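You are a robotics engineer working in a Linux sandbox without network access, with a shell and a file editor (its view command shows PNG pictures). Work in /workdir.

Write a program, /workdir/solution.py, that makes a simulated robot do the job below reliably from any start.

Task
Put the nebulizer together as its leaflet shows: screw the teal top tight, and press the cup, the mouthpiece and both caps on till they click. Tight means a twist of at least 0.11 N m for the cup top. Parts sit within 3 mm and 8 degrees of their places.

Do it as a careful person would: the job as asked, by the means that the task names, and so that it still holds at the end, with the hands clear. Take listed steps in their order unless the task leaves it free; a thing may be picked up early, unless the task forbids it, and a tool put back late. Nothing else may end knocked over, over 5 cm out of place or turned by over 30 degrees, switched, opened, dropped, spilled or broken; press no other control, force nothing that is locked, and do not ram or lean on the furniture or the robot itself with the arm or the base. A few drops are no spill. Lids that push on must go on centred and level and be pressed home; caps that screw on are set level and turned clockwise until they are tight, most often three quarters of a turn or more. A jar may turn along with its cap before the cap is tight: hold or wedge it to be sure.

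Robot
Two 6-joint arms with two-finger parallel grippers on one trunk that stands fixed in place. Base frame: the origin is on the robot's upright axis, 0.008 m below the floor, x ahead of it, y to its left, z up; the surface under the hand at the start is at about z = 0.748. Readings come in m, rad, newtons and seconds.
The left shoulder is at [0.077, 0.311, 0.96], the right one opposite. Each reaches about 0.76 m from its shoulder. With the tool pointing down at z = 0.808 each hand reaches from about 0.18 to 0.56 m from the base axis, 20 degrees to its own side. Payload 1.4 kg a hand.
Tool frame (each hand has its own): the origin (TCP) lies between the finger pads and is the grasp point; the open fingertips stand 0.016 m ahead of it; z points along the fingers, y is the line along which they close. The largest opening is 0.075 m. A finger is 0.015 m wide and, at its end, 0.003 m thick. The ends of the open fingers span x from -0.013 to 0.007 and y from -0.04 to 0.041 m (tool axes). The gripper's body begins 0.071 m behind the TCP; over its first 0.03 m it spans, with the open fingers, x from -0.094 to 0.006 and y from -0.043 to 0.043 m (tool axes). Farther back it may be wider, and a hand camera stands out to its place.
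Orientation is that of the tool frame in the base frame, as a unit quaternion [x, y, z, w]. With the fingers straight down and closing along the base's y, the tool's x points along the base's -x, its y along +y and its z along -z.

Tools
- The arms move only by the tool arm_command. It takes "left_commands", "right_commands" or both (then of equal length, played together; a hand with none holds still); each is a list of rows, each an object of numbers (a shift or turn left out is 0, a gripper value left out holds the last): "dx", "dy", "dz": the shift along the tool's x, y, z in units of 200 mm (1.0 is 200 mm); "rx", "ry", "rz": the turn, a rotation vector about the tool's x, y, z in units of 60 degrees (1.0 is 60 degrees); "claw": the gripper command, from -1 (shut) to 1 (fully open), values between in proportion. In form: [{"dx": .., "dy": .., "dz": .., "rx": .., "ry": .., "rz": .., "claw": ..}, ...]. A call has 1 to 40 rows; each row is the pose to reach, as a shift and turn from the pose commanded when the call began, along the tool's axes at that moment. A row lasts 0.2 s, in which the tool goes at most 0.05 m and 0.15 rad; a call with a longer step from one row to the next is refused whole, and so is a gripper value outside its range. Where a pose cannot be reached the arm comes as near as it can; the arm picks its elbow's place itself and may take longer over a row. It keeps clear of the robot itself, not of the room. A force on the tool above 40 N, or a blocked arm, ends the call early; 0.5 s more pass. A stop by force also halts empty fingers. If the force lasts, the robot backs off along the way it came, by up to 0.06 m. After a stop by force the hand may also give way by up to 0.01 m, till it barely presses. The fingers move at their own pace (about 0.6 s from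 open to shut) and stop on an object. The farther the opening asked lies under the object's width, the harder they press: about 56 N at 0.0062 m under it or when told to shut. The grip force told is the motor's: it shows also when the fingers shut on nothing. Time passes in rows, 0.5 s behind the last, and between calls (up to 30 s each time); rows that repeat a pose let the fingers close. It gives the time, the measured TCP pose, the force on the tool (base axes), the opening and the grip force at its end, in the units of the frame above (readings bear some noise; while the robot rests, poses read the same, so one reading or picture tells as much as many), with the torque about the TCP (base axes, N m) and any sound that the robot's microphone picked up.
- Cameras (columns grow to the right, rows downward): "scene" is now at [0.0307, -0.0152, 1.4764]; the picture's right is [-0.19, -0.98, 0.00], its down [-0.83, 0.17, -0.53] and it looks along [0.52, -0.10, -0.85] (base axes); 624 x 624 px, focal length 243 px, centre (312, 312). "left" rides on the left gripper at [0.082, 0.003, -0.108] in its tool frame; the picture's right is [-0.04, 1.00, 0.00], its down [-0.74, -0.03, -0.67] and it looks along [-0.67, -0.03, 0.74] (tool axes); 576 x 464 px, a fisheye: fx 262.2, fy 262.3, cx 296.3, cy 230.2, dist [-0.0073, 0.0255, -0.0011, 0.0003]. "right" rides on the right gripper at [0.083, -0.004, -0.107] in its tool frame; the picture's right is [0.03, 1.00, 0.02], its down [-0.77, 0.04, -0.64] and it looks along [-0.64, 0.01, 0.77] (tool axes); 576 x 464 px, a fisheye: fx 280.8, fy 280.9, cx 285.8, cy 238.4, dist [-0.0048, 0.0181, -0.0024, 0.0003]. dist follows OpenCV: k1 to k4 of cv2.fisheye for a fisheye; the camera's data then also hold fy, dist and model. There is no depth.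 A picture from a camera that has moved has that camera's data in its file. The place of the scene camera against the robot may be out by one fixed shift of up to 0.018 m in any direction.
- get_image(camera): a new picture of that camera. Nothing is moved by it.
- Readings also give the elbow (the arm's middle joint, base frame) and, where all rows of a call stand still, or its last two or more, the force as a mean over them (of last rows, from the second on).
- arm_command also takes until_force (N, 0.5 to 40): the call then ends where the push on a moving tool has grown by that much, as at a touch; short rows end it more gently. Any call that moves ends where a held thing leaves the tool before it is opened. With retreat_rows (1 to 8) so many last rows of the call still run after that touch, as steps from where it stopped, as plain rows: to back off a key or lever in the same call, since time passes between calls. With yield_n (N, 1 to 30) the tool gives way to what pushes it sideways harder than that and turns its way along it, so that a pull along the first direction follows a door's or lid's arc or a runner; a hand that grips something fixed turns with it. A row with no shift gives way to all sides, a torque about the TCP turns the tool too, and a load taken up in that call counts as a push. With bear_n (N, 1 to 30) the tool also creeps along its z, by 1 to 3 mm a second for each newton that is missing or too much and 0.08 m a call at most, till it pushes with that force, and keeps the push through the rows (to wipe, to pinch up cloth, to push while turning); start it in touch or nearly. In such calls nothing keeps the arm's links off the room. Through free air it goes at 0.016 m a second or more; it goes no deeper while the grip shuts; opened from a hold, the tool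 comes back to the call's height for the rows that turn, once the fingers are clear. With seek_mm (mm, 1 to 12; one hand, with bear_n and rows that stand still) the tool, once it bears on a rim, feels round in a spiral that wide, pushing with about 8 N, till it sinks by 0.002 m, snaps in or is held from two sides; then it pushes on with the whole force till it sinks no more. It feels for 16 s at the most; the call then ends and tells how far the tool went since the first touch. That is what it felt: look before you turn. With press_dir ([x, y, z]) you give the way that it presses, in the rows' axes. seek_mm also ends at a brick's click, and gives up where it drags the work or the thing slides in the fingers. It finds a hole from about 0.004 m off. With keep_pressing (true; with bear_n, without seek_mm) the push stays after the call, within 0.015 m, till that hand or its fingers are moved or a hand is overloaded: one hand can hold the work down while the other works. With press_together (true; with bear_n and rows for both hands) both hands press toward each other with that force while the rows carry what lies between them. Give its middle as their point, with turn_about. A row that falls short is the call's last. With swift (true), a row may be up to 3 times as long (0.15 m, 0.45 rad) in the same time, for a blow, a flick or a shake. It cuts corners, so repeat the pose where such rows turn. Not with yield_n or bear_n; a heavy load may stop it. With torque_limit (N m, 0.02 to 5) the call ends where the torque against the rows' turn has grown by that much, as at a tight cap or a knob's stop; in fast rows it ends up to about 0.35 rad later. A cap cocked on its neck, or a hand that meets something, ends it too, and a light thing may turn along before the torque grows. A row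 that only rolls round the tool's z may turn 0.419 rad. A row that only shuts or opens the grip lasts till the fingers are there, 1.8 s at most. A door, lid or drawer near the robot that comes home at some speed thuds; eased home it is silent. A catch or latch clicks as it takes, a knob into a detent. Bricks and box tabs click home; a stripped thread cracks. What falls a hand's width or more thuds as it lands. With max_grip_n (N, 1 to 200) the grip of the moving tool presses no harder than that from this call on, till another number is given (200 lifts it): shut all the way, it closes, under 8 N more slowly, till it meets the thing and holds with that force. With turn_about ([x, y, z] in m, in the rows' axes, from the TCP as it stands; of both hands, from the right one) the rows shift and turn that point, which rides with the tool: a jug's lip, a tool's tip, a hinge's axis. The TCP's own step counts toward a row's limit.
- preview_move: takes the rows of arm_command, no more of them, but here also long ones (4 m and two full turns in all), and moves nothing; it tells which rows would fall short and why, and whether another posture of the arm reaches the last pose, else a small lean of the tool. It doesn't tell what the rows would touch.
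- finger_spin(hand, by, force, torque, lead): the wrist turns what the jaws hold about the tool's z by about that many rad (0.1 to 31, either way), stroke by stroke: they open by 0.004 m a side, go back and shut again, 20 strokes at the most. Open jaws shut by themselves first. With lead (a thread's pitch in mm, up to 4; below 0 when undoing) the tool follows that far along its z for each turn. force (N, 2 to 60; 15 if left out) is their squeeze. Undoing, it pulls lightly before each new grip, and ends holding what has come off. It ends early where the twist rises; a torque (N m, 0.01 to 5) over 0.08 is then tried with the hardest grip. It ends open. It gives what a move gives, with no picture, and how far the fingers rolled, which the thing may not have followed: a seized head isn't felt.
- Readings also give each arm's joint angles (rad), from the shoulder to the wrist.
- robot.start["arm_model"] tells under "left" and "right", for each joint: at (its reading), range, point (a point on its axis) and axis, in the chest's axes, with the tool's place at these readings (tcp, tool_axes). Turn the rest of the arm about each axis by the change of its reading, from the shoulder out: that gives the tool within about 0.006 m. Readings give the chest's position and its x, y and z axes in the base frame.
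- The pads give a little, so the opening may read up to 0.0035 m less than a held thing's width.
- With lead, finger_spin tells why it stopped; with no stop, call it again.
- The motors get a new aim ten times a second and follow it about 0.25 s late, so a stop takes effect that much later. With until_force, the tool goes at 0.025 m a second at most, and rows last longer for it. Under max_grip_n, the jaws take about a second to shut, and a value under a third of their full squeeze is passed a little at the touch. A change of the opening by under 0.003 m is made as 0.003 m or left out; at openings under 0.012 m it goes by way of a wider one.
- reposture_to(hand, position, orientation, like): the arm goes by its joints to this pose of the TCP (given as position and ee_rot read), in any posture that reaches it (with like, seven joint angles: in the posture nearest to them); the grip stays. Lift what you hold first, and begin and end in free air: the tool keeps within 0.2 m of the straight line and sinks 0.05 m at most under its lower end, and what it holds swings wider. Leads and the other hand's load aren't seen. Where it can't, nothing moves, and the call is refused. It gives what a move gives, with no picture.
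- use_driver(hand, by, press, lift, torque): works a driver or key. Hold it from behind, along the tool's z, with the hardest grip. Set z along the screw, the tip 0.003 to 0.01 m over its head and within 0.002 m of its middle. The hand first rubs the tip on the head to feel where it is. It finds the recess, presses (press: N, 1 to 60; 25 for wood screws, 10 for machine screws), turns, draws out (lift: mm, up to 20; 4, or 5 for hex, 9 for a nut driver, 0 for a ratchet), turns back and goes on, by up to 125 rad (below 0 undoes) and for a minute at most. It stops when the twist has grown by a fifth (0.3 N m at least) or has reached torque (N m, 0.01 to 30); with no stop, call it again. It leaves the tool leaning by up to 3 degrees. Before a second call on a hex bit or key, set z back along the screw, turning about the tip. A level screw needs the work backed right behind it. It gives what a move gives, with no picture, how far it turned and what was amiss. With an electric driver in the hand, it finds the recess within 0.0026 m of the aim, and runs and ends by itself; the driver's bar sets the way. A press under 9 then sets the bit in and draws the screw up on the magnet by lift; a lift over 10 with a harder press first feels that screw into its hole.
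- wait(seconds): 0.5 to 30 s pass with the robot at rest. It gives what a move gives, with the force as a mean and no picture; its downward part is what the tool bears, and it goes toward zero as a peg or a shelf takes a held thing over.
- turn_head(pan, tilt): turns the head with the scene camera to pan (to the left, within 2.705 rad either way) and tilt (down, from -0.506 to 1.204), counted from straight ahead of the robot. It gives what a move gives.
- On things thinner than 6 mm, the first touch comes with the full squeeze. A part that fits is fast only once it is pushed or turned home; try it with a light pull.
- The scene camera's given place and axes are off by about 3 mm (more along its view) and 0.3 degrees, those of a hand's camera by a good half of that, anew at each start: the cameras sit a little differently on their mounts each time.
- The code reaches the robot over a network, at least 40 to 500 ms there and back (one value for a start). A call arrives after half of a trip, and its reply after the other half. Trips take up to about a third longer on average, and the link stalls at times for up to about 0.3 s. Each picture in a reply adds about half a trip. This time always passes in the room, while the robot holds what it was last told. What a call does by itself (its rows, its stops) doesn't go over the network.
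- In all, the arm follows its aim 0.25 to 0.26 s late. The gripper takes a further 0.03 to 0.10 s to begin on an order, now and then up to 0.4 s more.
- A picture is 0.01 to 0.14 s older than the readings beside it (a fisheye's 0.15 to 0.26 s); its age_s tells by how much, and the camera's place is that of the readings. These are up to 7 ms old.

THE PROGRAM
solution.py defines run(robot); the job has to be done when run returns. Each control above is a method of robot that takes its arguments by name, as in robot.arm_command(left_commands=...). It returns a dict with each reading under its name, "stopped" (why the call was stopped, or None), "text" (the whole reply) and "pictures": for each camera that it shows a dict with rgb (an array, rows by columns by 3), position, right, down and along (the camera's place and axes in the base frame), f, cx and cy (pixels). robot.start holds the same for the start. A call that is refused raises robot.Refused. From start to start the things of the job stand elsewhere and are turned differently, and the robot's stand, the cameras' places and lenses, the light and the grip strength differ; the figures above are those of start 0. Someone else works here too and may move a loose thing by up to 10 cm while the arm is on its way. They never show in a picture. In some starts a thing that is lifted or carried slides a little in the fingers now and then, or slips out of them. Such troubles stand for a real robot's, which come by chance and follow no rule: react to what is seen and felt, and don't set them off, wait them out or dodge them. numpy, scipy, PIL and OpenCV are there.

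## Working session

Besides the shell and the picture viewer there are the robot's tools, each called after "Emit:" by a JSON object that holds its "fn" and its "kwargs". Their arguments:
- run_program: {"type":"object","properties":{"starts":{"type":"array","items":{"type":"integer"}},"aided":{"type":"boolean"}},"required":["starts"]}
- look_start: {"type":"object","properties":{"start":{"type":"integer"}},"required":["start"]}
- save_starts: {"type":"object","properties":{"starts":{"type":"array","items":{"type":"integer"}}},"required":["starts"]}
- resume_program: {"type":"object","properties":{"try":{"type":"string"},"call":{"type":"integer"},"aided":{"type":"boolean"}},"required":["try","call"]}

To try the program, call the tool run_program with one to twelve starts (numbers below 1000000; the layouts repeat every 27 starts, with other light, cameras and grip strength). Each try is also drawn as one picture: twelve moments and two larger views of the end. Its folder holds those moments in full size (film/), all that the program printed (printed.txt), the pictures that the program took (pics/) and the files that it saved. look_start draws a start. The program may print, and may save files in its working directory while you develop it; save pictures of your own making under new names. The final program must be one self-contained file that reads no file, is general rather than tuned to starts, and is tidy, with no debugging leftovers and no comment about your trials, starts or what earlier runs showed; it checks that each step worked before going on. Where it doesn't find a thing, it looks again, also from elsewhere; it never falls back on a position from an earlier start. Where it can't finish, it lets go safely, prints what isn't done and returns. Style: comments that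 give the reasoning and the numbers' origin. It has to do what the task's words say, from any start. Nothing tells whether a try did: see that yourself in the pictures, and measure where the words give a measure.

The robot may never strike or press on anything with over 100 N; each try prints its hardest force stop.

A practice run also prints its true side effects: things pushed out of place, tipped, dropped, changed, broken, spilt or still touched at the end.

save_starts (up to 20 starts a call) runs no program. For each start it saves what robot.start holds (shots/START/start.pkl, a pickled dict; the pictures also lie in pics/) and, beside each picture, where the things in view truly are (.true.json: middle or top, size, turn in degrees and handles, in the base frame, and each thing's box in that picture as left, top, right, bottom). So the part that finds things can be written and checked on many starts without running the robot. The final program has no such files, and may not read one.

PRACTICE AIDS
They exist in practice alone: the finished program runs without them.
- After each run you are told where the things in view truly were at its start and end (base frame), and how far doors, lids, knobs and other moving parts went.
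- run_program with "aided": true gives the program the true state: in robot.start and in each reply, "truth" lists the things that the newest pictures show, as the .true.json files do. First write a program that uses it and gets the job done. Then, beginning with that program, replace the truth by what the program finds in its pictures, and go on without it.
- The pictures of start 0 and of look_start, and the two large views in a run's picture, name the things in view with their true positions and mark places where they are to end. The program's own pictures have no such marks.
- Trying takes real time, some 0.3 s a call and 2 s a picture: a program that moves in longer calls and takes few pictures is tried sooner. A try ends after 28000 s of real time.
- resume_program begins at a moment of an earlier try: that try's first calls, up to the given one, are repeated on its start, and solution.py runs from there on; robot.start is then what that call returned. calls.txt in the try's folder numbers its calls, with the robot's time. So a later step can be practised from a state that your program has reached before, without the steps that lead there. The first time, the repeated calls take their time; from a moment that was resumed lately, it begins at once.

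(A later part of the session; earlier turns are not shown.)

View /workdir/runs/027_start221/film.png

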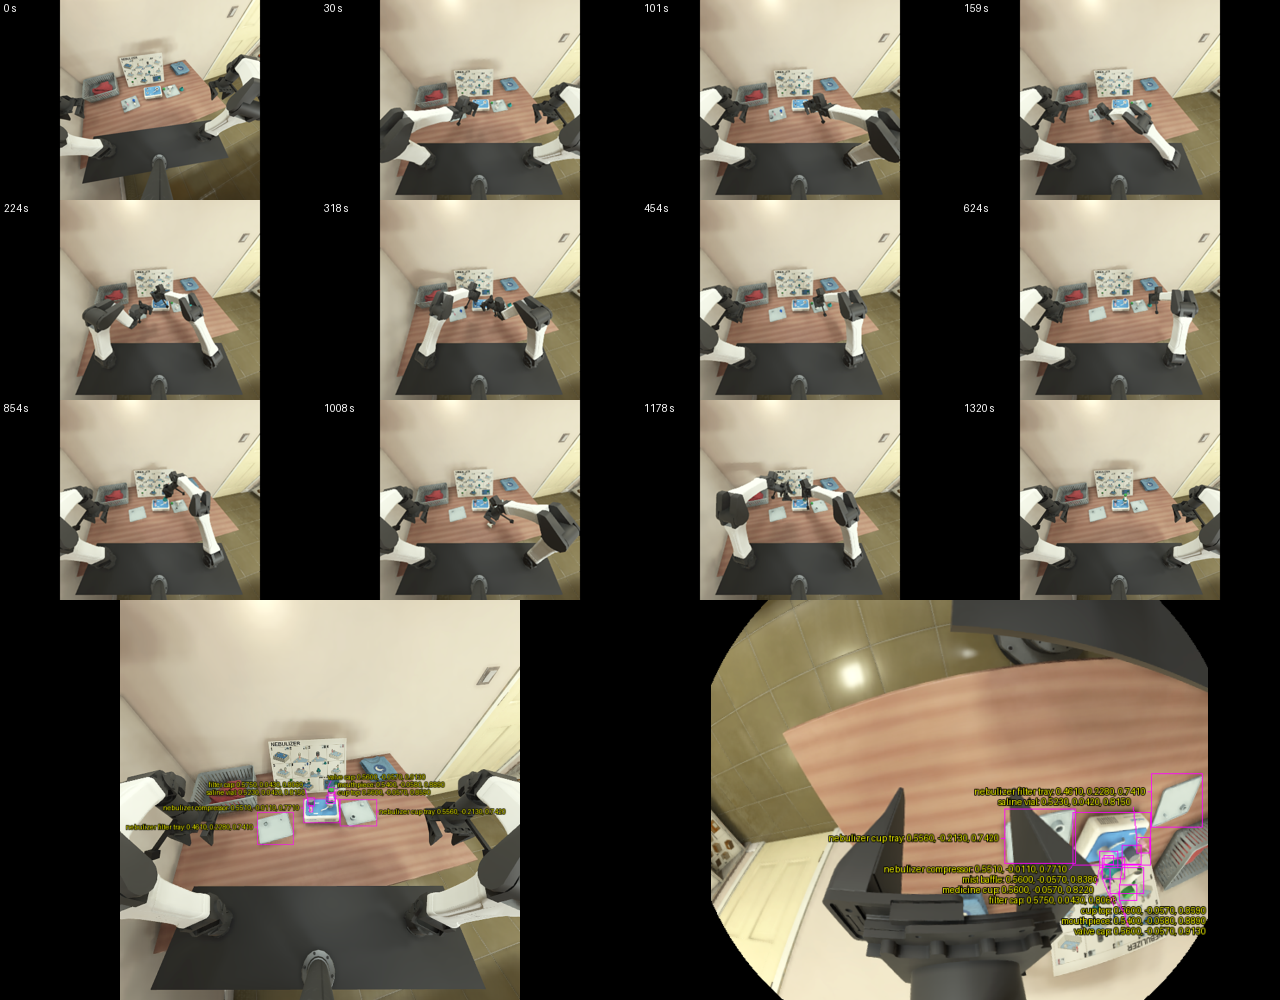

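```bash
cd /workdir; cat > dev/ends.py <<'E'
import sys,glob,cv2,numpy as np,re
ims=[];ls=[]
for d in sorted(glob.glob('/workdir/runs/%03d_*'%int(sys.argv[1]))):
    P=sorted(glob.glob(d+'/pics/*_right.png'),key=lambda f:int(re.findall(r'(\d+)_right',f)[0]))
    if not P: continue
    im=cv2.imread(P[-1])[::-1,::-1][40:440,110:470].copy();cv2.putText(im,d.split('start')[1],(3,16),0,.6,(0,0,255),2);ims.append(im)
    s=cv2.imread(sorted(glob.glob(d+'/pics/*_scene.png'))[-1])[195:320,200:430];s=cv2.resize(s,None,fx=2.6,fy=2.6,interpolation=cv2.INTER_CUBIC);cv2.putText(s,d.split('start')[1],(3,16),0,.6,(0,0,255),2);ls.append(s)
for name,L,c in(('a',ims,5 if len(ims)<11 else 4),('b',ls,3)):
    L+=[L[0]*0]*(-len(L)%c);cv2.imwrite(f'/tmp/{name}.png',np.vstack([np.hstack(L[i:i+c]) for i in range(0,len(L),c)]))
E
python dev/ends.py 27
```

```text
(no output)
```

View /tmp/a.png

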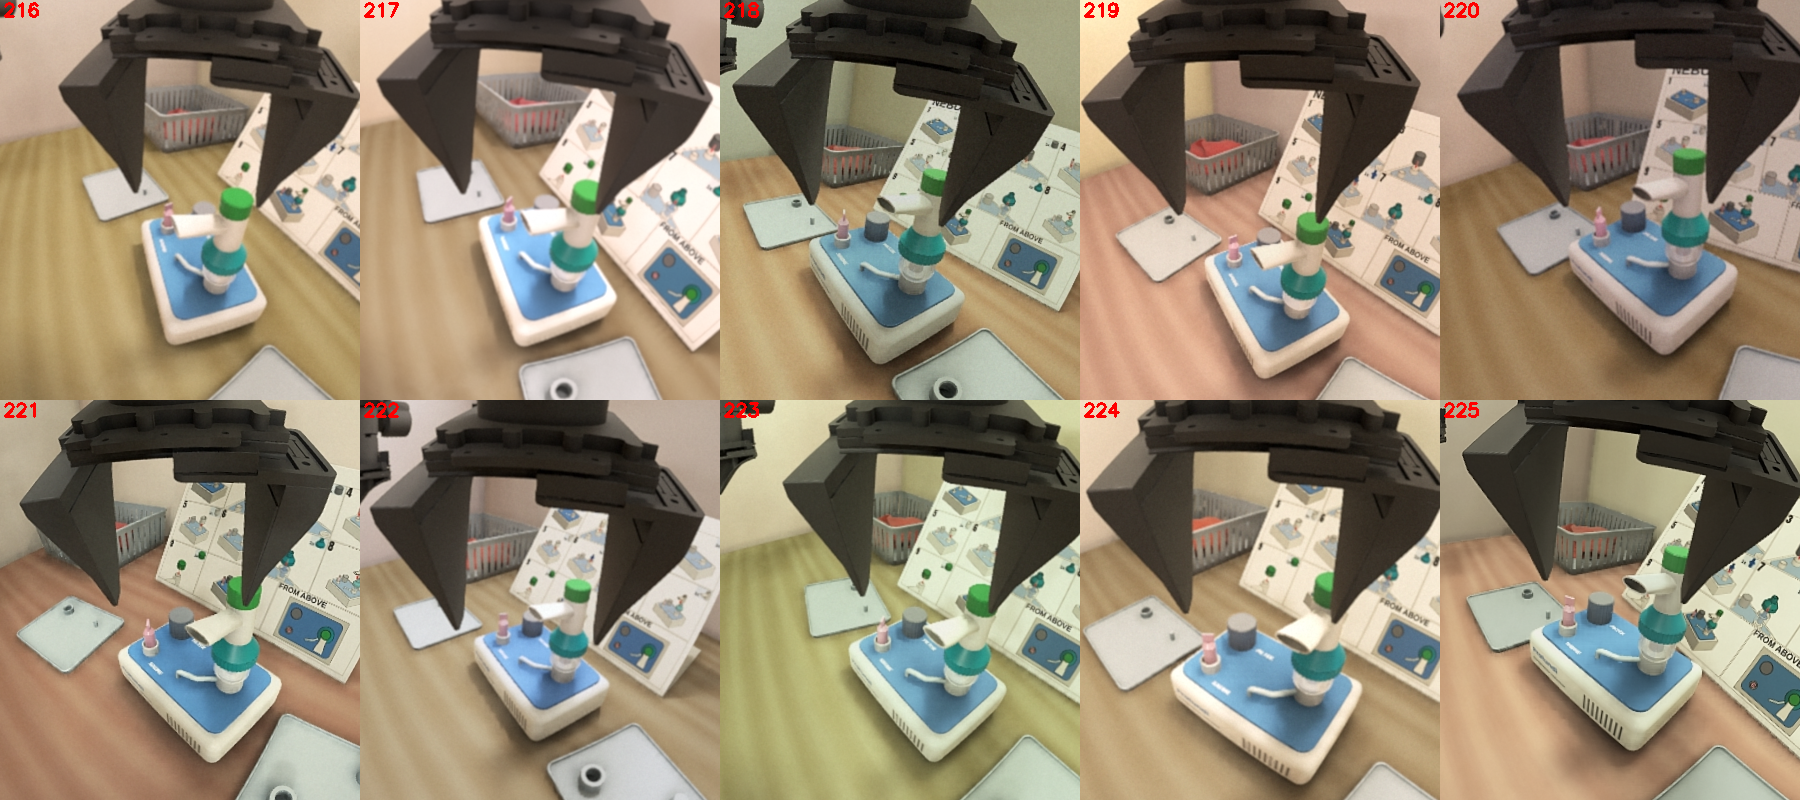

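View /tmp/b.png

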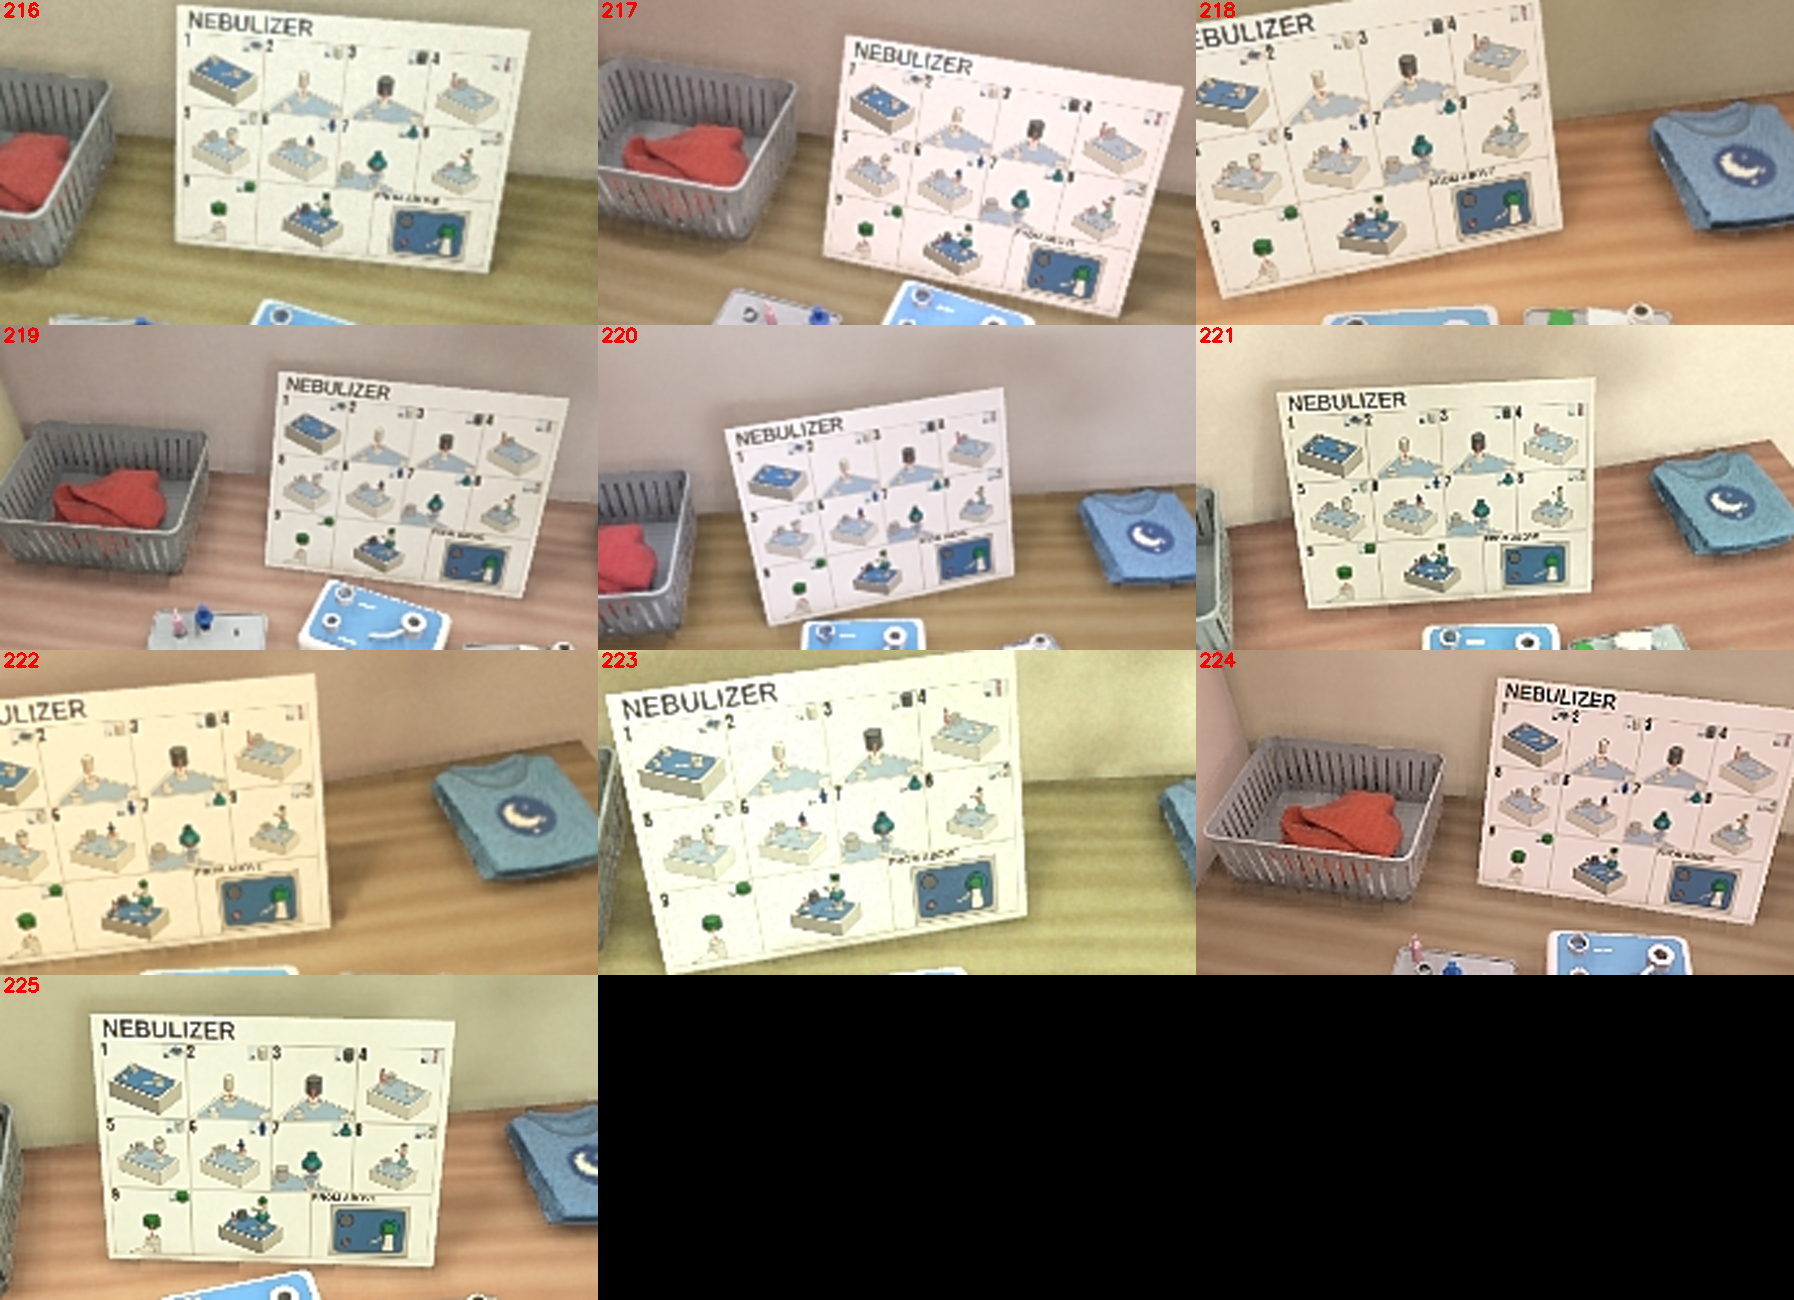

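Emit:
{"fn": "run_program", "kwargs": {"starts": [226,227,228,229,230,231,232,233,234]}}

```text
start 226: the program ran to its end; ended at 900 s after 598 calls; force stops 0; side effects: none; picture: runs/028_start226/film.png
truly, at the start (base frame, m): nebulizer compressor middle [0.53, -0.043, 0.777], turned -97.0 degrees; air filter middle [0.462, 0.19, 0.754], turned -155.0 degrees; saline vial middle [0.529, 0.277, 0.762], turned -4.0 degrees; mist baffle middle [0.508, 0.153, 0.764], turned 120.0 degrees; filter cap middle [0.506, 0.231, 0.757], turned 72.0 degrees; medicine cup middle [0.476, -0.229, 0.769], turned -23.0 degrees; cup top middle [0.446, -0.321, 0.762], turned -166.0 degrees; mouthpiece middle [0.533, -0.302, 0.765], turned 169.0 degrees; valve cap middle [0.556, -0.228, 0.749], turned -92.0 degrees; nebulizer cup tray middle [0.501, -0.276, 0.747], turned -101.0 degrees; nebulizer filter tray middle [0.497, 0.184, 0.746], turned -91.0 degrees
truly, at the end (base frame, m): nebulizer compressor middle [0.53, -0.043, 0.777], turned -97.0 degrees; saline vial middle [0.51, 0.014, 0.821], turned -25.0 degrees; mist baffle middle [0.531, -0.09, 0.844], turned 96.0 degrees; filter cap middle [0.562, 0.008, 0.812], turned 62.0 degrees; medicine cup middle [0.531, -0.09, 0.828], turned -21.0 degrees; cup top middle [0.531, -0.09, 0.866], turned -157.0 degrees; mouthpiece middle [0.511, -0.088, 0.896], turned -97.0 degrees; valve cap middle [0.531, -0.09, 0.92], turned -131.0 degrees; nebulizer cup tray middle [0.499, -0.276, 0.747], turned -102.0 degrees; nebulizer filter tray middle [0.497, 0.184, 0.746], turned -91.0 degrees
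cup top: the cup top is no longer where it was
The nebulizer is assembled.

start 227: the program ran to its end; ended at 990 s after 661 calls; force stops 0; side effects: none; picture: runs/028_start227/film.png
truly, at the start (base frame, m): nebulizer compressor middle [0.56, -0.032, 0.786], turned -84.0 degrees; air filter middle [0.508, 0.15, 0.762], turned -89.0 degrees; saline vial middle [0.56, 0.217, 0.774], turned -171.0 degrees; mist baffle middle [0.595, 0.128, 0.772], turned -36.0 degrees; filter cap middle [0.512, 0.224, 0.765], turned -63.0 degrees; medicine cup middle [0.472, -0.22, 0.778], turned -87.0 degrees; cup top middle [0.498, -0.392, 0.766], turned 89.0 degrees; mouthpiece middle [0.551, -0.282, 0.774], turned -177.0 degrees; valve cap middle [0.522, -0.207, 0.756], turned -176.0 degrees; nebulizer filter tray middle [0.545, 0.195, 0.753], turned -89.0 degrees; nebulizer cup tray middle [0.51, -0.263, 0.755], turned -87.0 degrees
truly, at the end (base frame, m): nebulizer compressor middle [0.56, -0.032, 0.786], turned -84.0 degrees; saline vial middle [0.525, 0.023, 0.834], turned -180.0 degrees; mist baffle middle [0.574, -0.082, 0.86], turned -77.0 degrees; filter cap middle [0.581, 0.03, 0.825], turned -86.0 degrees; medicine cup middle [0.574, -0.081, 0.842], turned -82.0 degrees; cup top middle [0.574, -0.081, 0.883], turned 20.0 degrees; mouthpiece middle [0.552, -0.081, 0.916], turned -89.0 degrees; valve cap middle [0.574, -0.081, 0.942], turned -123.0 degrees; nebulizer cup tray middle [0.507, -0.263, 0.755], turned -87.0 degrees; nebulizer filter tray middle [0.545, 0.195, 0.753], turned -89.0 degrees
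valve cap: the valve cap is no longer where it was
valve cap: the valve cap is no longer where it was
The nebulizer is assembled.

start 228: the program ran to its end; ended at 1698 s after 863 calls; force stops 0; side effects: none; picture: runs/028_start228/film.png
truly, at the start (base frame, m): nebulizer compressor middle [0.534, -0.083, 0.776], turned -99.0 degrees; air filter middle [0.496, 0.101, 0.751], turned -97.0 degrees; saline vial middle [0.589, 0.159, 0.764], turned -150.0 degrees; mist baffle middle [0.568, 0.124, 0.762], turned 110.0 degrees; filter cap middle [0.521, 0.177, 0.754], turned 20.0 degrees; medicine cup middle [0.477, -0.319, 0.758], turned 6.0 degrees; cup top middle [0.424, -0.339, 0.759], turned 165.0 degrees; mouthpiece middle [0.531, -0.357, 0.752], turned -78.0 degrees; valve cap middle [0.545, -0.282, 0.745], turned -133.0 degrees; nebulizer cup tray middle [0.486, -0.31, 0.744], turned -116.0 degrees
truly, at the end (base frame, m): nebulizer compressor middle [0.534, -0.083, 0.776], turned -99.0 degrees; saline vial middle [0.513, -0.019, 0.825], turned -159.0 degrees; mist baffle middle [0.534, -0.136, 0.851], turned 116.0 degrees; filter cap middle [0.571, -0.027, 0.816], turned -4.0 degrees; medicine cup middle [0.534, -0.135, 0.833], turned -42.0 degrees; cup top middle [0.534, -0.135, 0.875], turned -136.0 degrees; mouthpiece middle [0.512, -0.132, 0.908], turned -99.0 degrees; valve cap middle [0.534, -0.135, 0.935], turned -85.0 degrees; nebulizer cup tray middle [0.484, -0.31, 0.744], turned -116.0 degrees; nebulizer filter tray middle [0.54, 0.142, 0.742], turned -97.0 degrees
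filter cap: the filter cap is no longer where it was
mouthpiece: the mouthpiece is not to be made out in the fingers
mouthpiece: the right hand was stopped: out of reach
The nebulizer is assembled.

start 229: the program ran to its end; ended at 1137 s after 661 calls; force stops 0; side effects: none; picture: runs/028_start229/film.png
truly, at the start (base frame, m): nebulizer compressor middle [0.509, 0.035, 0.787], turned -91.0 degrees; air filter middle [0.487, 0.255, 0.763], turned -88.0 degrees; saline vial middle [0.566, 0.304, 0.776], turned -166.0 degrees; mist baffle middle [0.55, 0.266, 0.773], turned -169.0 degrees; filter cap middle [0.51, 0.316, 0.766], turned 115.0 degrees; medicine cup middle [0.462, -0.161, 0.779], turned -65.0 degrees; cup top middle [0.466, -0.315, 0.767], turned 4.0 degrees; mouthpiece middle [0.543, -0.21, 0.775], turned 171.0 degrees; valve cap middle [0.571, -0.125, 0.758], turned -77.0 degrees; nebulizer filter tray middle [0.522, 0.278, 0.755], turned -79.0 degrees; nebulizer cup tray middle [0.509, -0.183, 0.757], turned -99.0 degrees
truly, at the end (base frame, m): nebulizer compressor middle [0.509, 0.035, 0.787], turned -91.0 degrees; saline vial middle [0.482, 0.093, 0.834], turned -178.0 degrees; mist baffle middle [0.516, -0.014, 0.858], turned 176.0 degrees; filter cap middle [0.537, 0.092, 0.825], turned 88.0 degrees; medicine cup middle [0.516, -0.014, 0.841], turned -51.0 degrees; cup top middle [0.516, -0.014, 0.881], turned -81.0 degrees; mouthpiece middle [0.495, -0.014, 0.913], turned -89.0 degrees; valve cap middle [0.516, -0.014, 0.938], turned -139.0 degrees; nebulizer filter tray middle [0.522, 0.278, 0.755], turned -79.0 degrees; nebulizer cup tray middle [0.508, -0.183, 0.757], turned -99.0 degrees
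The nebulizer is assembled.

start 230: the program ran to its end; ended at 866 s after 601 calls; force stops 0; side effects: none; picture: runs/028_start230/film.png
truly, at the start (base frame, m): nebulizer compressor middle [0.518, -0.001, 0.79], turned -87.0 degrees; air filter middle [0.474, 0.183, 0.765], turned 90.0 degrees; saline vial middle [0.513, 0.285, 0.778], turned 83.0 degrees; mist baffle middle [0.517, 0.184, 0.776], turned 30.0 degrees; filter cap middle [0.47, 0.282, 0.768], turned 4.0 degrees; medicine cup middle [0.447, -0.224, 0.782], turned -70.0 degrees; cup top middle [0.509, -0.385, 0.77], turned 167.0 degrees; mouthpiece middle [0.538, -0.258, 0.777], turned -160.0 degrees; valve cap middle [0.522, -0.188, 0.76], turned -155.0 degrees; nebulizer filter tray middle [0.49, 0.216, 0.757], turned -89.0 degrees; nebulizer cup tray middle [0.494, -0.252, 0.759], turned -70.0 degrees
truly, at the end (base frame, m): nebulizer compressor middle [0.518, -0.001, 0.79], turned -88.0 degrees; saline vial middle [0.486, 0.055, 0.836], turned 53.0 degrees; mist baffle middle [0.528, -0.049, 0.861], turned 3.0 degrees; filter cap middle [0.542, 0.058, 0.827], turned -21.0 degrees; medicine cup middle [0.528, -0.05, 0.843], turned -53.0 degrees; cup top middle [0.528, -0.05, 0.883], turned -143.0 degrees; mouthpiece middle [0.507, -0.051, 0.915], turned -86.0 degrees; valve cap middle [0.528, -0.049, 0.941], turned -136.0 degrees; nebulizer cup tray middle [0.491, -0.252, 0.759], turned -69.0 degrees; nebulizer filter tray middle [0.49, 0.217, 0.757], turned -89.0 degrees
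The nebulizer is assembled.

start 231: the program ran to its end; ended at 940 s after 572 calls; force stops 0; side effects: none; picture: runs/028_start231/film.png
truly, at the start (base frame, m): nebulizer compressor middle [0.548, 0.054, 0.785], turned -68.0 degrees; air filter middle [0.451, 0.233, 0.761], turned 168.0 degrees; saline vial middle [0.508, 0.346, 0.774], turned -2.0 degrees; mist baffle middle [0.499, 0.25, 0.772], turned -55.0 degrees; filter cap middle [0.534, 0.286, 0.764], turned 103.0 degrees; medicine cup middle [0.503, -0.143, 0.778], turned -139.0 degrees; cup top middle [0.531, -0.331, 0.765], turned -40.0 degrees; mouthpiece middle [0.581, -0.201, 0.773], turned -176.0 degrees; valve cap middle [0.558, -0.138, 0.756], turned 130.0 degrees; nebulizer filter tray middle [0.478, 0.289, 0.753], turned -100.0 degrees; nebulizer cup tray middle [0.541, -0.184, 0.755], turned -86.0 degrees
truly, at the end (base frame, m): nebulizer compressor middle [0.548, 0.054, 0.785], turned -68.0 degrees; saline vial middle [0.5, 0.097, 0.832], turned -25.0 degrees; mist baffle middle [0.574, 0.011, 0.857], turned -78.0 degrees; filter cap middle [0.551, 0.117, 0.823], turned 64.0 degrees; medicine cup middle [0.574, 0.011, 0.839], turned -134.0 degrees; cup top middle [0.574, 0.011, 0.88], turned 90.0 degrees; mouthpiece middle [0.553, 0.005, 0.912], turned -73.0 degrees; valve cap middle [0.574, 0.012, 0.937], turned 122.0 degrees; nebulizer filter tray middle [0.478, 0.289, 0.753], turned -100.0 degrees; nebulizer cup tray middle [0.538, -0.185, 0.755], turned -85.0 degrees
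The nebulizer is assembled.

start 232: the program ran to its end; ended at 928 s after 570 calls; force stops 0; side effects: none; picture: runs/028_start232/film.png
truly, at the start (base frame, m): nebulizer compressor middle [0.519, 0.067, 0.79], turned -85.0 degrees; air filter middle [0.448, 0.258, 0.764], turned -87.0 degrees; saline vial middle [0.503, 0.347, 0.777], turned 20.0 degrees; mist baffle middle [0.488, 0.281, 0.775], turned 157.0 degrees; filter cap middle [0.426, 0.367, 0.767], turned -158.0 degrees; medicine cup middle [0.459, -0.104, 0.781], turned -48.0 degrees; cup top middle [0.454, -0.171, 0.773], turned -180.0 degrees; mouthpiece middle [0.536, -0.172, 0.777], turned 180.0 degrees; valve cap middle [0.533, -0.083, 0.759], turned 103.0 degrees; nebulizer filter tray middle [0.485, 0.305, 0.755], turned -87.0 degrees; nebulizer cup tray middle [0.495, -0.15, 0.757], turned -90.0 degrees
truly, at the end (base frame, m): nebulizer compressor middle [0.519, 0.067, 0.79], turned -85.0 degrees; saline vial middle [0.484, 0.125, 0.839], turned -7.0 degrees; mist baffle middle [0.531, 0.016, 0.865], turned 131.0 degrees; filter cap middle [0.542, 0.129, 0.829], turned 166.0 degrees; medicine cup middle [0.532, 0.016, 0.846], turned -25.0 degrees; cup top middle [0.532, 0.016, 0.889], turned 153.0 degrees; mouthpiece middle [0.509, 0.014, 0.923], turned -85.0 degrees; valve cap middle [0.532, 0.016, 0.95], turned 82.0 degrees; nebulizer filter tray middle [0.484, 0.305, 0.755], turned -87.0 degrees; nebulizer cup tray middle [0.492, -0.148, 0.757], turned -91.0 degrees
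The nebulizer is assembled.

start 233: the program ran to its end; ended at 1080 s after 569 calls; force stops 0; side effects: none; picture: runs/028_start233/film.png
truly, at the start (base frame, m): nebulizer compressor middle [0.508, -0.014, 0.786], turned -99.0 degrees; air filter middle [0.501, 0.184, 0.761], turned -88.0 degrees; saline vial middle [0.509, 0.329, 0.77], turned 86.0 degrees; mist baffle middle [0.579, 0.231, 0.772], turned 150.0 degrees; filter cap middle [0.499, 0.291, 0.764], turned 65.0 degrees; medicine cup middle [0.422, -0.149, 0.777], turned -51.0 degrees; cup top middle [0.44, -0.345, 0.765], turned -24.0 degrees; mouthpiece middle [0.5, -0.25, 0.774], turned 169.0 degrees; valve cap middle [0.509, -0.179, 0.756], turned 155.0 degrees; nebulizer cup tray middle [0.464, -0.222, 0.754], turned -101.0 degrees; nebulizer filter tray middle [0.538, 0.231, 0.752], turned -88.0 degrees
truly, at the end (base frame, m): nebulizer compressor middle [0.447, 0.017, 0.786], turned -102.0 degrees; saline vial middle [0.431, 0.082, 0.835], turned 53.0 degrees; mist baffle middle [0.444, -0.034, 0.861], turned 108.0 degrees; filter cap middle [0.487, 0.07, 0.825], turned -10.0 degrees; medicine cup middle [0.444, -0.035, 0.843], turned -37.0 degrees; cup top middle [0.444, -0.035, 0.885], turned -129.0 degrees; mouthpiece middle [0.422, -0.03, 0.918], turned -102.0 degrees; valve cap middle [0.444, -0.035, 0.945], turned 171.0 degrees; nebulizer cup tray middle [0.462, -0.222, 0.754], turned -101.0 degrees; nebulizer filter tray middle [0.538, 0.231, 0.752], turned -88.0 degrees
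air filter: the compressor is no longer where it was
The nebulizer is assembled.

start 234: the program ran to its end; ended at 931 s after 587 calls; force stops 0; side effects: none; picture: runs/028_start234/film.png
truly, at the start (base frame, m): nebulizer compressor middle [0.525, -0.048, 0.783], turned -81.0 degrees; air filter middle [0.473, 0.193, 0.761], turned -12.0 degrees; saline vial middle [0.459, 0.309, 0.768], turned 127.0 degrees; mist baffle middle [0.524, 0.164, 0.77], turned -154.0 degrees; filter cap middle [0.443, 0.263, 0.764], turned 69.0 degrees; medicine cup middle [0.471, -0.216, 0.776], turned -86.0 degrees; cup top middle [0.468, -0.373, 0.764], turned -98.0 degrees; mouthpiece middle [0.541, -0.268, 0.772], turned -176.0 degrees; valve cap middle [0.546, -0.205, 0.756], turned -96.0 degrees; nebulizer filter tray middle [0.489, 0.215, 0.753], turned -88.0 degrees; nebulizer cup tray middle [0.505, -0.252, 0.755], turned -86.0 degrees
truly, at the end (base frame, m): nebulizer compressor middle [0.525, -0.048, 0.783], turned -81.0 degrees; saline vial middle [0.492, -0.001, 0.825], turned 90.0 degrees; mist baffle middle [0.54, -0.09, 0.847], turned -162.0 degrees; filter cap middle [0.541, 0.007, 0.816], turned 62.0 degrees; medicine cup middle [0.54, -0.091, 0.831], turned -78.0 degrees; cup top middle [0.54, -0.091, 0.867], turned -170.0 degrees; mouthpiece middle [0.52, -0.093, 0.896], turned -81.0 degrees; valve cap middle [0.54, -0.091, 0.919], turned -74.0 degrees; nebulizer cup tray middle [0.502, -0.252, 0.755], turned -86.0 degrees; nebulizer filter tray middle [0.489, 0.215, 0.753], turned -88.0 degrees
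filter cap: the filter cap is no longer where it was
The nebulizer is assembled.
```

Emit:
{"fn": "run_program", "kwargs": {"starts": [235,236,237,238,239,240,241,242]}}

```text
start 235: the program ran to its end; ended at 886 s after 582 calls; force stops 0; side effects: none; picture: runs/029_start235/film.png
truly, at the start (base frame, m): nebulizer compressor middle [0.533, 0.002, 0.772], turned -110.0 degrees; air filter middle [0.471, 0.214, 0.748], turned 148.0 degrees; saline vial middle [0.52, 0.228, 0.76], turned 150.0 degrees; mist baffle middle [0.557, 0.203, 0.758], turned -80.0 degrees; filter cap middle [0.477, 0.308, 0.751], turned -92.0 degrees; medicine cup middle [0.452, -0.189, 0.765], turned -41.0 degrees; cup top middle [0.45, -0.256, 0.756], turned 153.0 degrees; mouthpiece middle [0.503, -0.272, 0.76], turned 163.0 degrees; valve cap middle [0.539, -0.208, 0.743], turned 161.0 degrees; nebulizer cup tray middle [0.473, -0.241, 0.742], turned -107.0 degrees; nebulizer filter tray middle [0.505, 0.244, 0.74], turned -86.0 degrees
truly, at the end (base frame, m): nebulizer compressor middle [0.533, 0.002, 0.772], turned -111.0 degrees; saline vial middle [0.527, 0.065, 0.819], turned 144.0 degrees; mist baffle middle [0.524, -0.046, 0.843], turned -132.0 degrees; filter cap middle [0.578, 0.046, 0.81], turned -130.0 degrees; medicine cup middle [0.524, -0.047, 0.826], turned -28.0 degrees; cup top middle [0.524, -0.047, 0.866], turned -74.0 degrees; mouthpiece middle [0.504, -0.038, 0.898], turned -113.0 degrees; valve cap middle [0.524, -0.047, 0.923], turned -144.0 degrees; nebulizer cup tray middle [0.469, -0.242, 0.742], turned -107.0 degrees; nebulizer filter tray middle [0.502, 0.245, 0.74], turned -87.0 degrees
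The nebulizer is assembled.

start 236: the program ran to its end; ended at 1094 s after 736 calls; force stops 0; side effects: none; picture: runs/029_start236/film.png
truly, at the start (base frame, m): nebulizer compressor middle [0.54, 0.02, 0.769], turned -107.0 degrees; air filter middle [0.551, 0.237, 0.747], turned 70.0 degrees; saline vial middle [0.615, 0.342, 0.758], turned -150.0 degrees; mist baffle middle [0.606, 0.259, 0.756], turned -132.0 degrees; filter cap middle [0.561, 0.305, 0.75], turned -126.0 degrees; medicine cup middle [0.451, -0.122, 0.762], turned -104.0 degrees; cup top middle [0.425, -0.294, 0.751], turned 63.0 degrees; mouthpiece middle [0.502, -0.195, 0.758], turned 166.0 degrees; valve cap middle [0.514, -0.115, 0.742], turned 64.0 degrees; nebulizer cup tray middle [0.472, -0.168, 0.741], turned -104.0 degrees
truly, at the end (base frame, m): nebulizer compressor middle [0.522, -0.055, 0.769], turned -95.0 degrees; saline vial middle [0.501, -0.001, 0.811], turned -168.0 degrees; mist baffle middle [0.526, -0.1, 0.834], turned -154.0 degrees; filter cap middle [0.551, -0.006, 0.803], turned -132.0 degrees; medicine cup middle [0.525, -0.1, 0.818], turned -95.0 degrees; cup top middle [0.525, -0.1, 0.854], turned -48.0 degrees; mouthpiece middle [0.506, -0.101, 0.883], turned -88.0 degrees; valve cap middle [0.525, -0.1, 0.906], turned -18.0 degrees; nebulizer filter tray middle [0.576, 0.285, 0.739], turned -104.0 degrees; nebulizer cup tray middle [0.296, 0.108, 0.741], turned -162.0 degrees; folded blue pajama top middle [0.671, -0.495, 0.762], turned -103.0 degrees; folded blue pajama top middle [0.682, -0.493, 0.741], turned -106.0 degrees
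valve cap: the valve cap is not to be made out in the fingers
valve cap: the compressor is no longer where it was
valve cap: the valve cap has not gone into its place
The nebulizer is assembled.

start 237: the program ran to its end; ended at 937 s after 594 calls; force stops 0; side effects: none; picture: runs/029_start237/film.png
truly, at the start (base frame, m): nebulizer compressor middle [0.545, -0.029, 0.785], turned -107.0 degrees; air filter middle [0.551, 0.18, 0.762], turned -104.0 degrees; saline vial middle [0.57, 0.269, 0.774], turned -71.0 degrees; mist baffle middle [0.587, 0.224, 0.772], turned 98.0 degrees; filter cap middle [0.532, 0.214, 0.765], turned -59.0 degrees; medicine cup middle [0.451, -0.211, 0.769], turned 131.0 degrees; cup top middle [0.471, -0.362, 0.766], turned 159.0 degrees; mouthpiece middle [0.498, -0.251, 0.773], turned 161.0 degrees; valve cap middle [0.529, -0.175, 0.758], turned 45.0 degrees; nebulizer cup tray middle [0.47, -0.221, 0.756], turned -109.0 degrees
truly, at the end (base frame, m): nebulizer compressor middle [0.545, -0.029, 0.785], turned -107.0 degrees; saline vial middle [0.536, 0.029, 0.827], turned -102.0 degrees; mist baffle middle [0.539, -0.075, 0.85], turned 65.0 degrees; filter cap middle [0.584, 0.014, 0.819], turned -77.0 degrees; medicine cup middle [0.539, -0.075, 0.834], turned -63.0 degrees; cup top middle [0.539, -0.075, 0.871], turned 130.0 degrees; mouthpiece middle [0.52, -0.069, 0.9], turned -106.0 degrees; valve cap middle [0.54, -0.074, 0.924], turned 26.0 degrees; nebulizer cup tray middle [0.469, -0.222, 0.756], turned -109.0 degrees; nebulizer filter tray middle [0.577, 0.222, 0.755], turned -95.0 degrees
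The nebulizer is assembled.

start 238: the program ran to its end; ended at 1024 s after 595 calls; force stops 0; side effects: none; picture: runs/029_start238/film.png
truly, at the start (base frame, m): nebulizer compressor middle [0.596, -0.041, 0.779], turned -74.0 degrees; air filter middle [0.5, 0.188, 0.756], turned -106.0 degrees; saline vial middle [0.549, 0.234, 0.768], turned 1.0 degrees; mist baffle middle [0.556, 0.199, 0.766], turned 85.0 degrees; filter cap middle [0.495, 0.274, 0.759], turned 53.0 degrees; medicine cup middle [0.542, -0.213, 0.772], turned -92.0 degrees; cup top middle [0.543, -0.278, 0.764], turned -158.0 degrees; mouthpiece middle [0.611, -0.279, 0.767], turned 177.0 degrees; valve cap middle [0.623, -0.21, 0.751], turned -38.0 degrees; nebulizer filter tray middle [0.521, 0.221, 0.748], turned -81.0 degrees
truly, at the end (base frame, m): nebulizer compressor middle [0.596, -0.041, 0.779], turned -74.0 degrees; saline vial middle [0.554, 0.005, 0.825], turned 34.0 degrees; mist baffle middle [0.618, -0.085, 0.849], turned 70.0 degrees; filter cap middle [0.606, 0.02, 0.816], turned 5.0 degrees; medicine cup middle [0.618, -0.085, 0.832], turned -74.0 degrees; cup top middle [0.618, -0.085, 0.871], turned -137.0 degrees; mouthpiece middle [0.599, -0.093, 0.903], turned -69.0 degrees; valve cap middle [0.619, -0.085, 0.928], turned -66.0 degrees; nebulizer filter tray middle [0.521, 0.221, 0.748], turned -81.0 degrees; nebulizer cup tray middle [0.571, -0.258, 0.749], turned -93.0 degrees
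The nebulizer is assembled.

start 239: the program ran to its end; ended at 854 s after 579 calls; force stops 0; side effects: none; picture: runs/029_start239/film.png
truly, at the start (base frame, m): nebulizer compressor middle [0.554, -0.083, 0.787], turned -75.0 degrees; air filter middle [0.498, 0.109, 0.762], turned -79.0 degrees; saline vial middle [0.525, 0.222, 0.775], turned -155.0 degrees; mist baffle middle [0.54, 0.142, 0.773], turned -159.0 degrees; filter cap middle [0.497, 0.189, 0.766], turned -71.0 degrees; medicine cup middle [0.488, -0.27, 0.779], turned -82.0 degrees; cup top middle [0.584, -0.422, 0.767], turned -126.0 degrees; mouthpiece middle [0.572, -0.324, 0.775], turned -172.0 degrees; valve cap middle [0.575, -0.255, 0.757], turned 94.0 degrees; nebulizer filter tray middle [0.527, 0.16, 0.754], turned -79.0 degrees; nebulizer cup tray middle [0.53, -0.309, 0.756], turned -82.0 degrees
truly, at the end (base frame, m): nebulizer compressor middle [0.554, -0.083, 0.787], turned -75.0 degrees; saline vial middle [0.511, -0.034, 0.835], turned -174.0 degrees; mist baffle middle [0.576, -0.13, 0.861], turned -176.0 degrees; filter cap middle [0.565, -0.019, 0.826], turned -104.0 degrees; medicine cup middle [0.576, -0.13, 0.843], turned -66.0 degrees; cup top middle [0.576, -0.13, 0.884], turned 150.0 degrees; mouthpiece middle [0.555, -0.135, 0.917], turned -75.0 degrees; valve cap middle [0.576, -0.13, 0.943], turned 111.0 degrees; nebulizer cup tray middle [0.523, -0.308, 0.756], turned -82.0 degrees; nebulizer filter tray middle [0.527, 0.16, 0.754], turned -79.0 degrees
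The nebulizer is assembled.

start 240: the program ran to its end; ended at 1116 s after 667 calls; force stops 0; side effects: none; picture: runs/029_start240/film.png
truly, at the start (base frame, m): nebulizer compressor middle [0.555, 0.002, 0.779], turned -91.0 degrees; air filter middle [0.497, 0.191, 0.756], turned -30.0 degrees; saline vial middle [0.519, 0.238, 0.768], turned 2.0 degrees; mist baffle middle [0.529, 0.165, 0.766], turned 165.0 degrees; filter cap middle [0.495, 0.265, 0.759], turned 48.0 degrees; medicine cup middle [0.527, -0.205, 0.763], turned 50.0 degrees; cup top middle [0.507, -0.288, 0.764], turned -65.0 degrees; mouthpiece middle [0.572, -0.267, 0.768], turned -176.0 degrees; valve cap middle [0.564, -0.191, 0.751], turned 46.0 degrees; nebulizer cup tray middle [0.531, -0.251, 0.749], turned -84.0 degrees; nebulizer filter tray middle [0.528, 0.212, 0.748], turned -86.0 degrees
truly, at the end (base frame, m): nebulizer compressor middle [0.556, 0.002, 0.779], turned -91.0 degrees; saline vial middle [0.529, 0.058, 0.825], turned -30.0 degrees; mist baffle middle [0.563, -0.047, 0.849], turned 146.0 degrees; filter cap middle [0.583, 0.057, 0.816], turned 19.0 degrees; medicine cup middle [0.563, -0.047, 0.832], turned 142.0 degrees; cup top middle [0.563, -0.047, 0.871], turned -67.0 degrees; mouthpiece middle [0.542, -0.045, 0.902], turned -94.0 degrees; valve cap middle [0.563, -0.046, 0.928], turned 13.0 degrees; nebulizer cup tray middle [0.527, -0.251, 0.749], turned -84.0 degrees; nebulizer filter tray middle [0.528, 0.212, 0.748], turned -86.0 degrees
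The nebulizer is assembled.

start 241: the program ran to its end; ended at 836 s after 581 calls; force stops 0; side effects: none; picture: runs/029_start241/film.png
truly, at the start (base frame, m): nebulizer compressor middle [0.521, -0.087, 0.789], turned -93.0 degrees; air filter middle [0.482, 0.142, 0.766], turned 99.0 degrees; saline vial middle [0.521, 0.174, 0.778], turned -112.0 degrees; mist baffle middle [0.57, 0.103, 0.776], turned 164.0 degrees; filter cap middle [0.512, 0.25, 0.769], turned 118.0 degrees; medicine cup middle [0.43, -0.24, 0.782], turned -114.0 degrees; cup top middle [0.407, -0.33, 0.774], turned 119.0 degrees; mouthpiece middle [0.472, -0.325, 0.777], turned 156.0 degrees; valve cap middle [0.485, -0.246, 0.761], turned -125.0 degrees; nebulizer cup tray middle [0.445, -0.292, 0.759], turned -114.0 degrees; nebulizer filter tray middle [0.539, 0.175, 0.758], turned -107.0 degrees
truly, at the end (base frame, m): nebulizer compressor middle [0.521, -0.087, 0.789], turned -93.0 degrees; saline vial middle [0.496, -0.03, 0.834], turned -131.0 degrees; mist baffle middle [0.526, -0.134, 0.858], turned 158.0 degrees; filter cap middle [0.55, -0.032, 0.826], turned 84.0 degrees; medicine cup middle [0.527, -0.135, 0.842], turned -115.0 degrees; cup top middle [0.527, -0.135, 0.88], turned 0.0 degrees; mouthpiece middle [0.506, -0.134, 0.912], turned -91.0 degrees; valve cap middle [0.527, -0.134, 0.936], turned -110.0 degrees; nebulizer cup tray middle [0.441, -0.293, 0.759], turned -113.0 degrees; nebulizer filter tray middle [0.539, 0.175, 0.758], turned -107.0 degrees
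The nebulizer is assembled.

start 242: the program ran to its end; ended at 892 s after 591 calls; force stops 0; side effects: none; picture: runs/029_start242/film.png
truly, at the start (base frame, m): nebulizer compressor middle [0.512, -0.145, 0.786], turned -96.0 degrees; air filter middle [0.48, 0.059, 0.762], turned -101.0 degrees; saline vial middle [0.506, 0.083, 0.774], turned -20.0 degrees; mist baffle middle [0.535, 0.031, 0.772], turned -19.0 degrees; filter cap middle [0.522, 0.159, 0.765], turned -67.0 degrees; medicine cup middle [0.424, -0.342, 0.769], turned 146.0 degrees; cup top middle [0.39, -0.48, 0.766], turned 176.0 degrees; mouthpiece middle [0.485, -0.373, 0.774], turned 178.0 degrees; valve cap middle [0.474, -0.291, 0.756], turned -154.0 degrees; nebulizer cup tray middle [0.447, -0.351, 0.755], turned -92.0 degrees; nebulizer leaflet middle [0.731, -0.21, 0.877], turned -98.0 degrees; nebulizer filter tray middle [0.524, 0.094, 0.753], turned -101.0 degrees
truly, at the end (base frame, m): nebulizer compressor middle [0.512, -0.145, 0.786], turned -96.0 degrees; saline vial middle [0.491, -0.086, 0.832], turned -12.0 degrees; mist baffle middle [0.515, -0.195, 0.857], turned -41.0 degrees; filter cap middle [0.545, -0.092, 0.823], turned -82.0 degrees; medicine cup middle [0.515, -0.195, 0.839], turned 173.0 degrees; cup top middle [0.515, -0.195, 0.879], turned 124.0 degrees; mouthpiece middle [0.494, -0.193, 0.912], turned -96.0 degrees; valve cap middle [0.516, -0.195, 0.937], turned 169.0 degrees; nebulizer cup tray middle [0.447, -0.351, 0.755], turned -92.0 degrees
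The nebulizer is assembled.
```

```bash
cd /workdir; ls runs/029_start236/film; ls runs/029_start236/pics | grep png | tail -62 | tr '\n' ' '; cat > dev/seq.py <<'E'
# seq.py DIR from to [scale] [cols]
import sys,glob,cv2,numpy as np,os
P=sorted((int(os.path.basename(f).split('_')[0]),f) for f in glob.glob(f'/workdir/runs/{sys.argv[1]}/pics/*.png'));sc=float(sys.argv[4]);c=int(sys.argv[5]);L=[]
for n,f in P:
    if int(sys.argv[2])<=n<=int(sys.argv[3]):
        im=cv2.imread(f);im=im[80:544,24:600] if 'scene' in f else im[::-1,::-1]
        im=cv2.resize(im,None,fx=sc,fy=sc,interpolation=cv2.INTER_AREA);cv2.putText(im,os.path.basename(f)[:-4],(3,14),0,.5,(0,255,255),1);L.append(im)
L+=[L[0]*0]*(-len(L)%c);cv2.imwrite('/tmp/a.png',np.vstack([np.hstack(L[i:i+c]) for i in range(0,len(L),c)]))
E
python dev/seq.py 029_start236 555 700 0.55 6
```

```text
00_0s.png
01_28s.png
02_95s.png
03_157s.png
04_199s.png
05_282s.png
06_351s.png
07_487s.png
08_606s.png
09_755s.png
10_1036s.png
11_1094s.png
418_left.png 425_right.png 432_right.png 442_right.png 453_right.png 464_right.png 474_right.png 482_right.png 491_right.png 499_right.png 511_right.png 515_right.png 530_right.png 542_left.png 543_right.png 544_left.png 549_right.png 550_left.png 554_right.png 555_left.png 566_right.png 567_left.png 580_right.png 581_left.png 586_left.png 592_left.png 611_right.png 612_left.png 613_right.png 621_left.png 622_right.png 633_right.png 637_right.png 643_right.png 647_right.png 648_left.png 649_right.png 653_left.png 654_right.png 656_left.png 657_right.png 672_left.png 673_right.png 685_right.png 715_left.png 717_left.png 719_left.png 723_right.png 729_right.png 739_left.png 740_right.png 741_left.png 745_right.png 746_left.png 749_right.png 750_left.png 762_right.png 763_left.png 775_right.png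 776_left.png 780_right.png 782_right.png 
```

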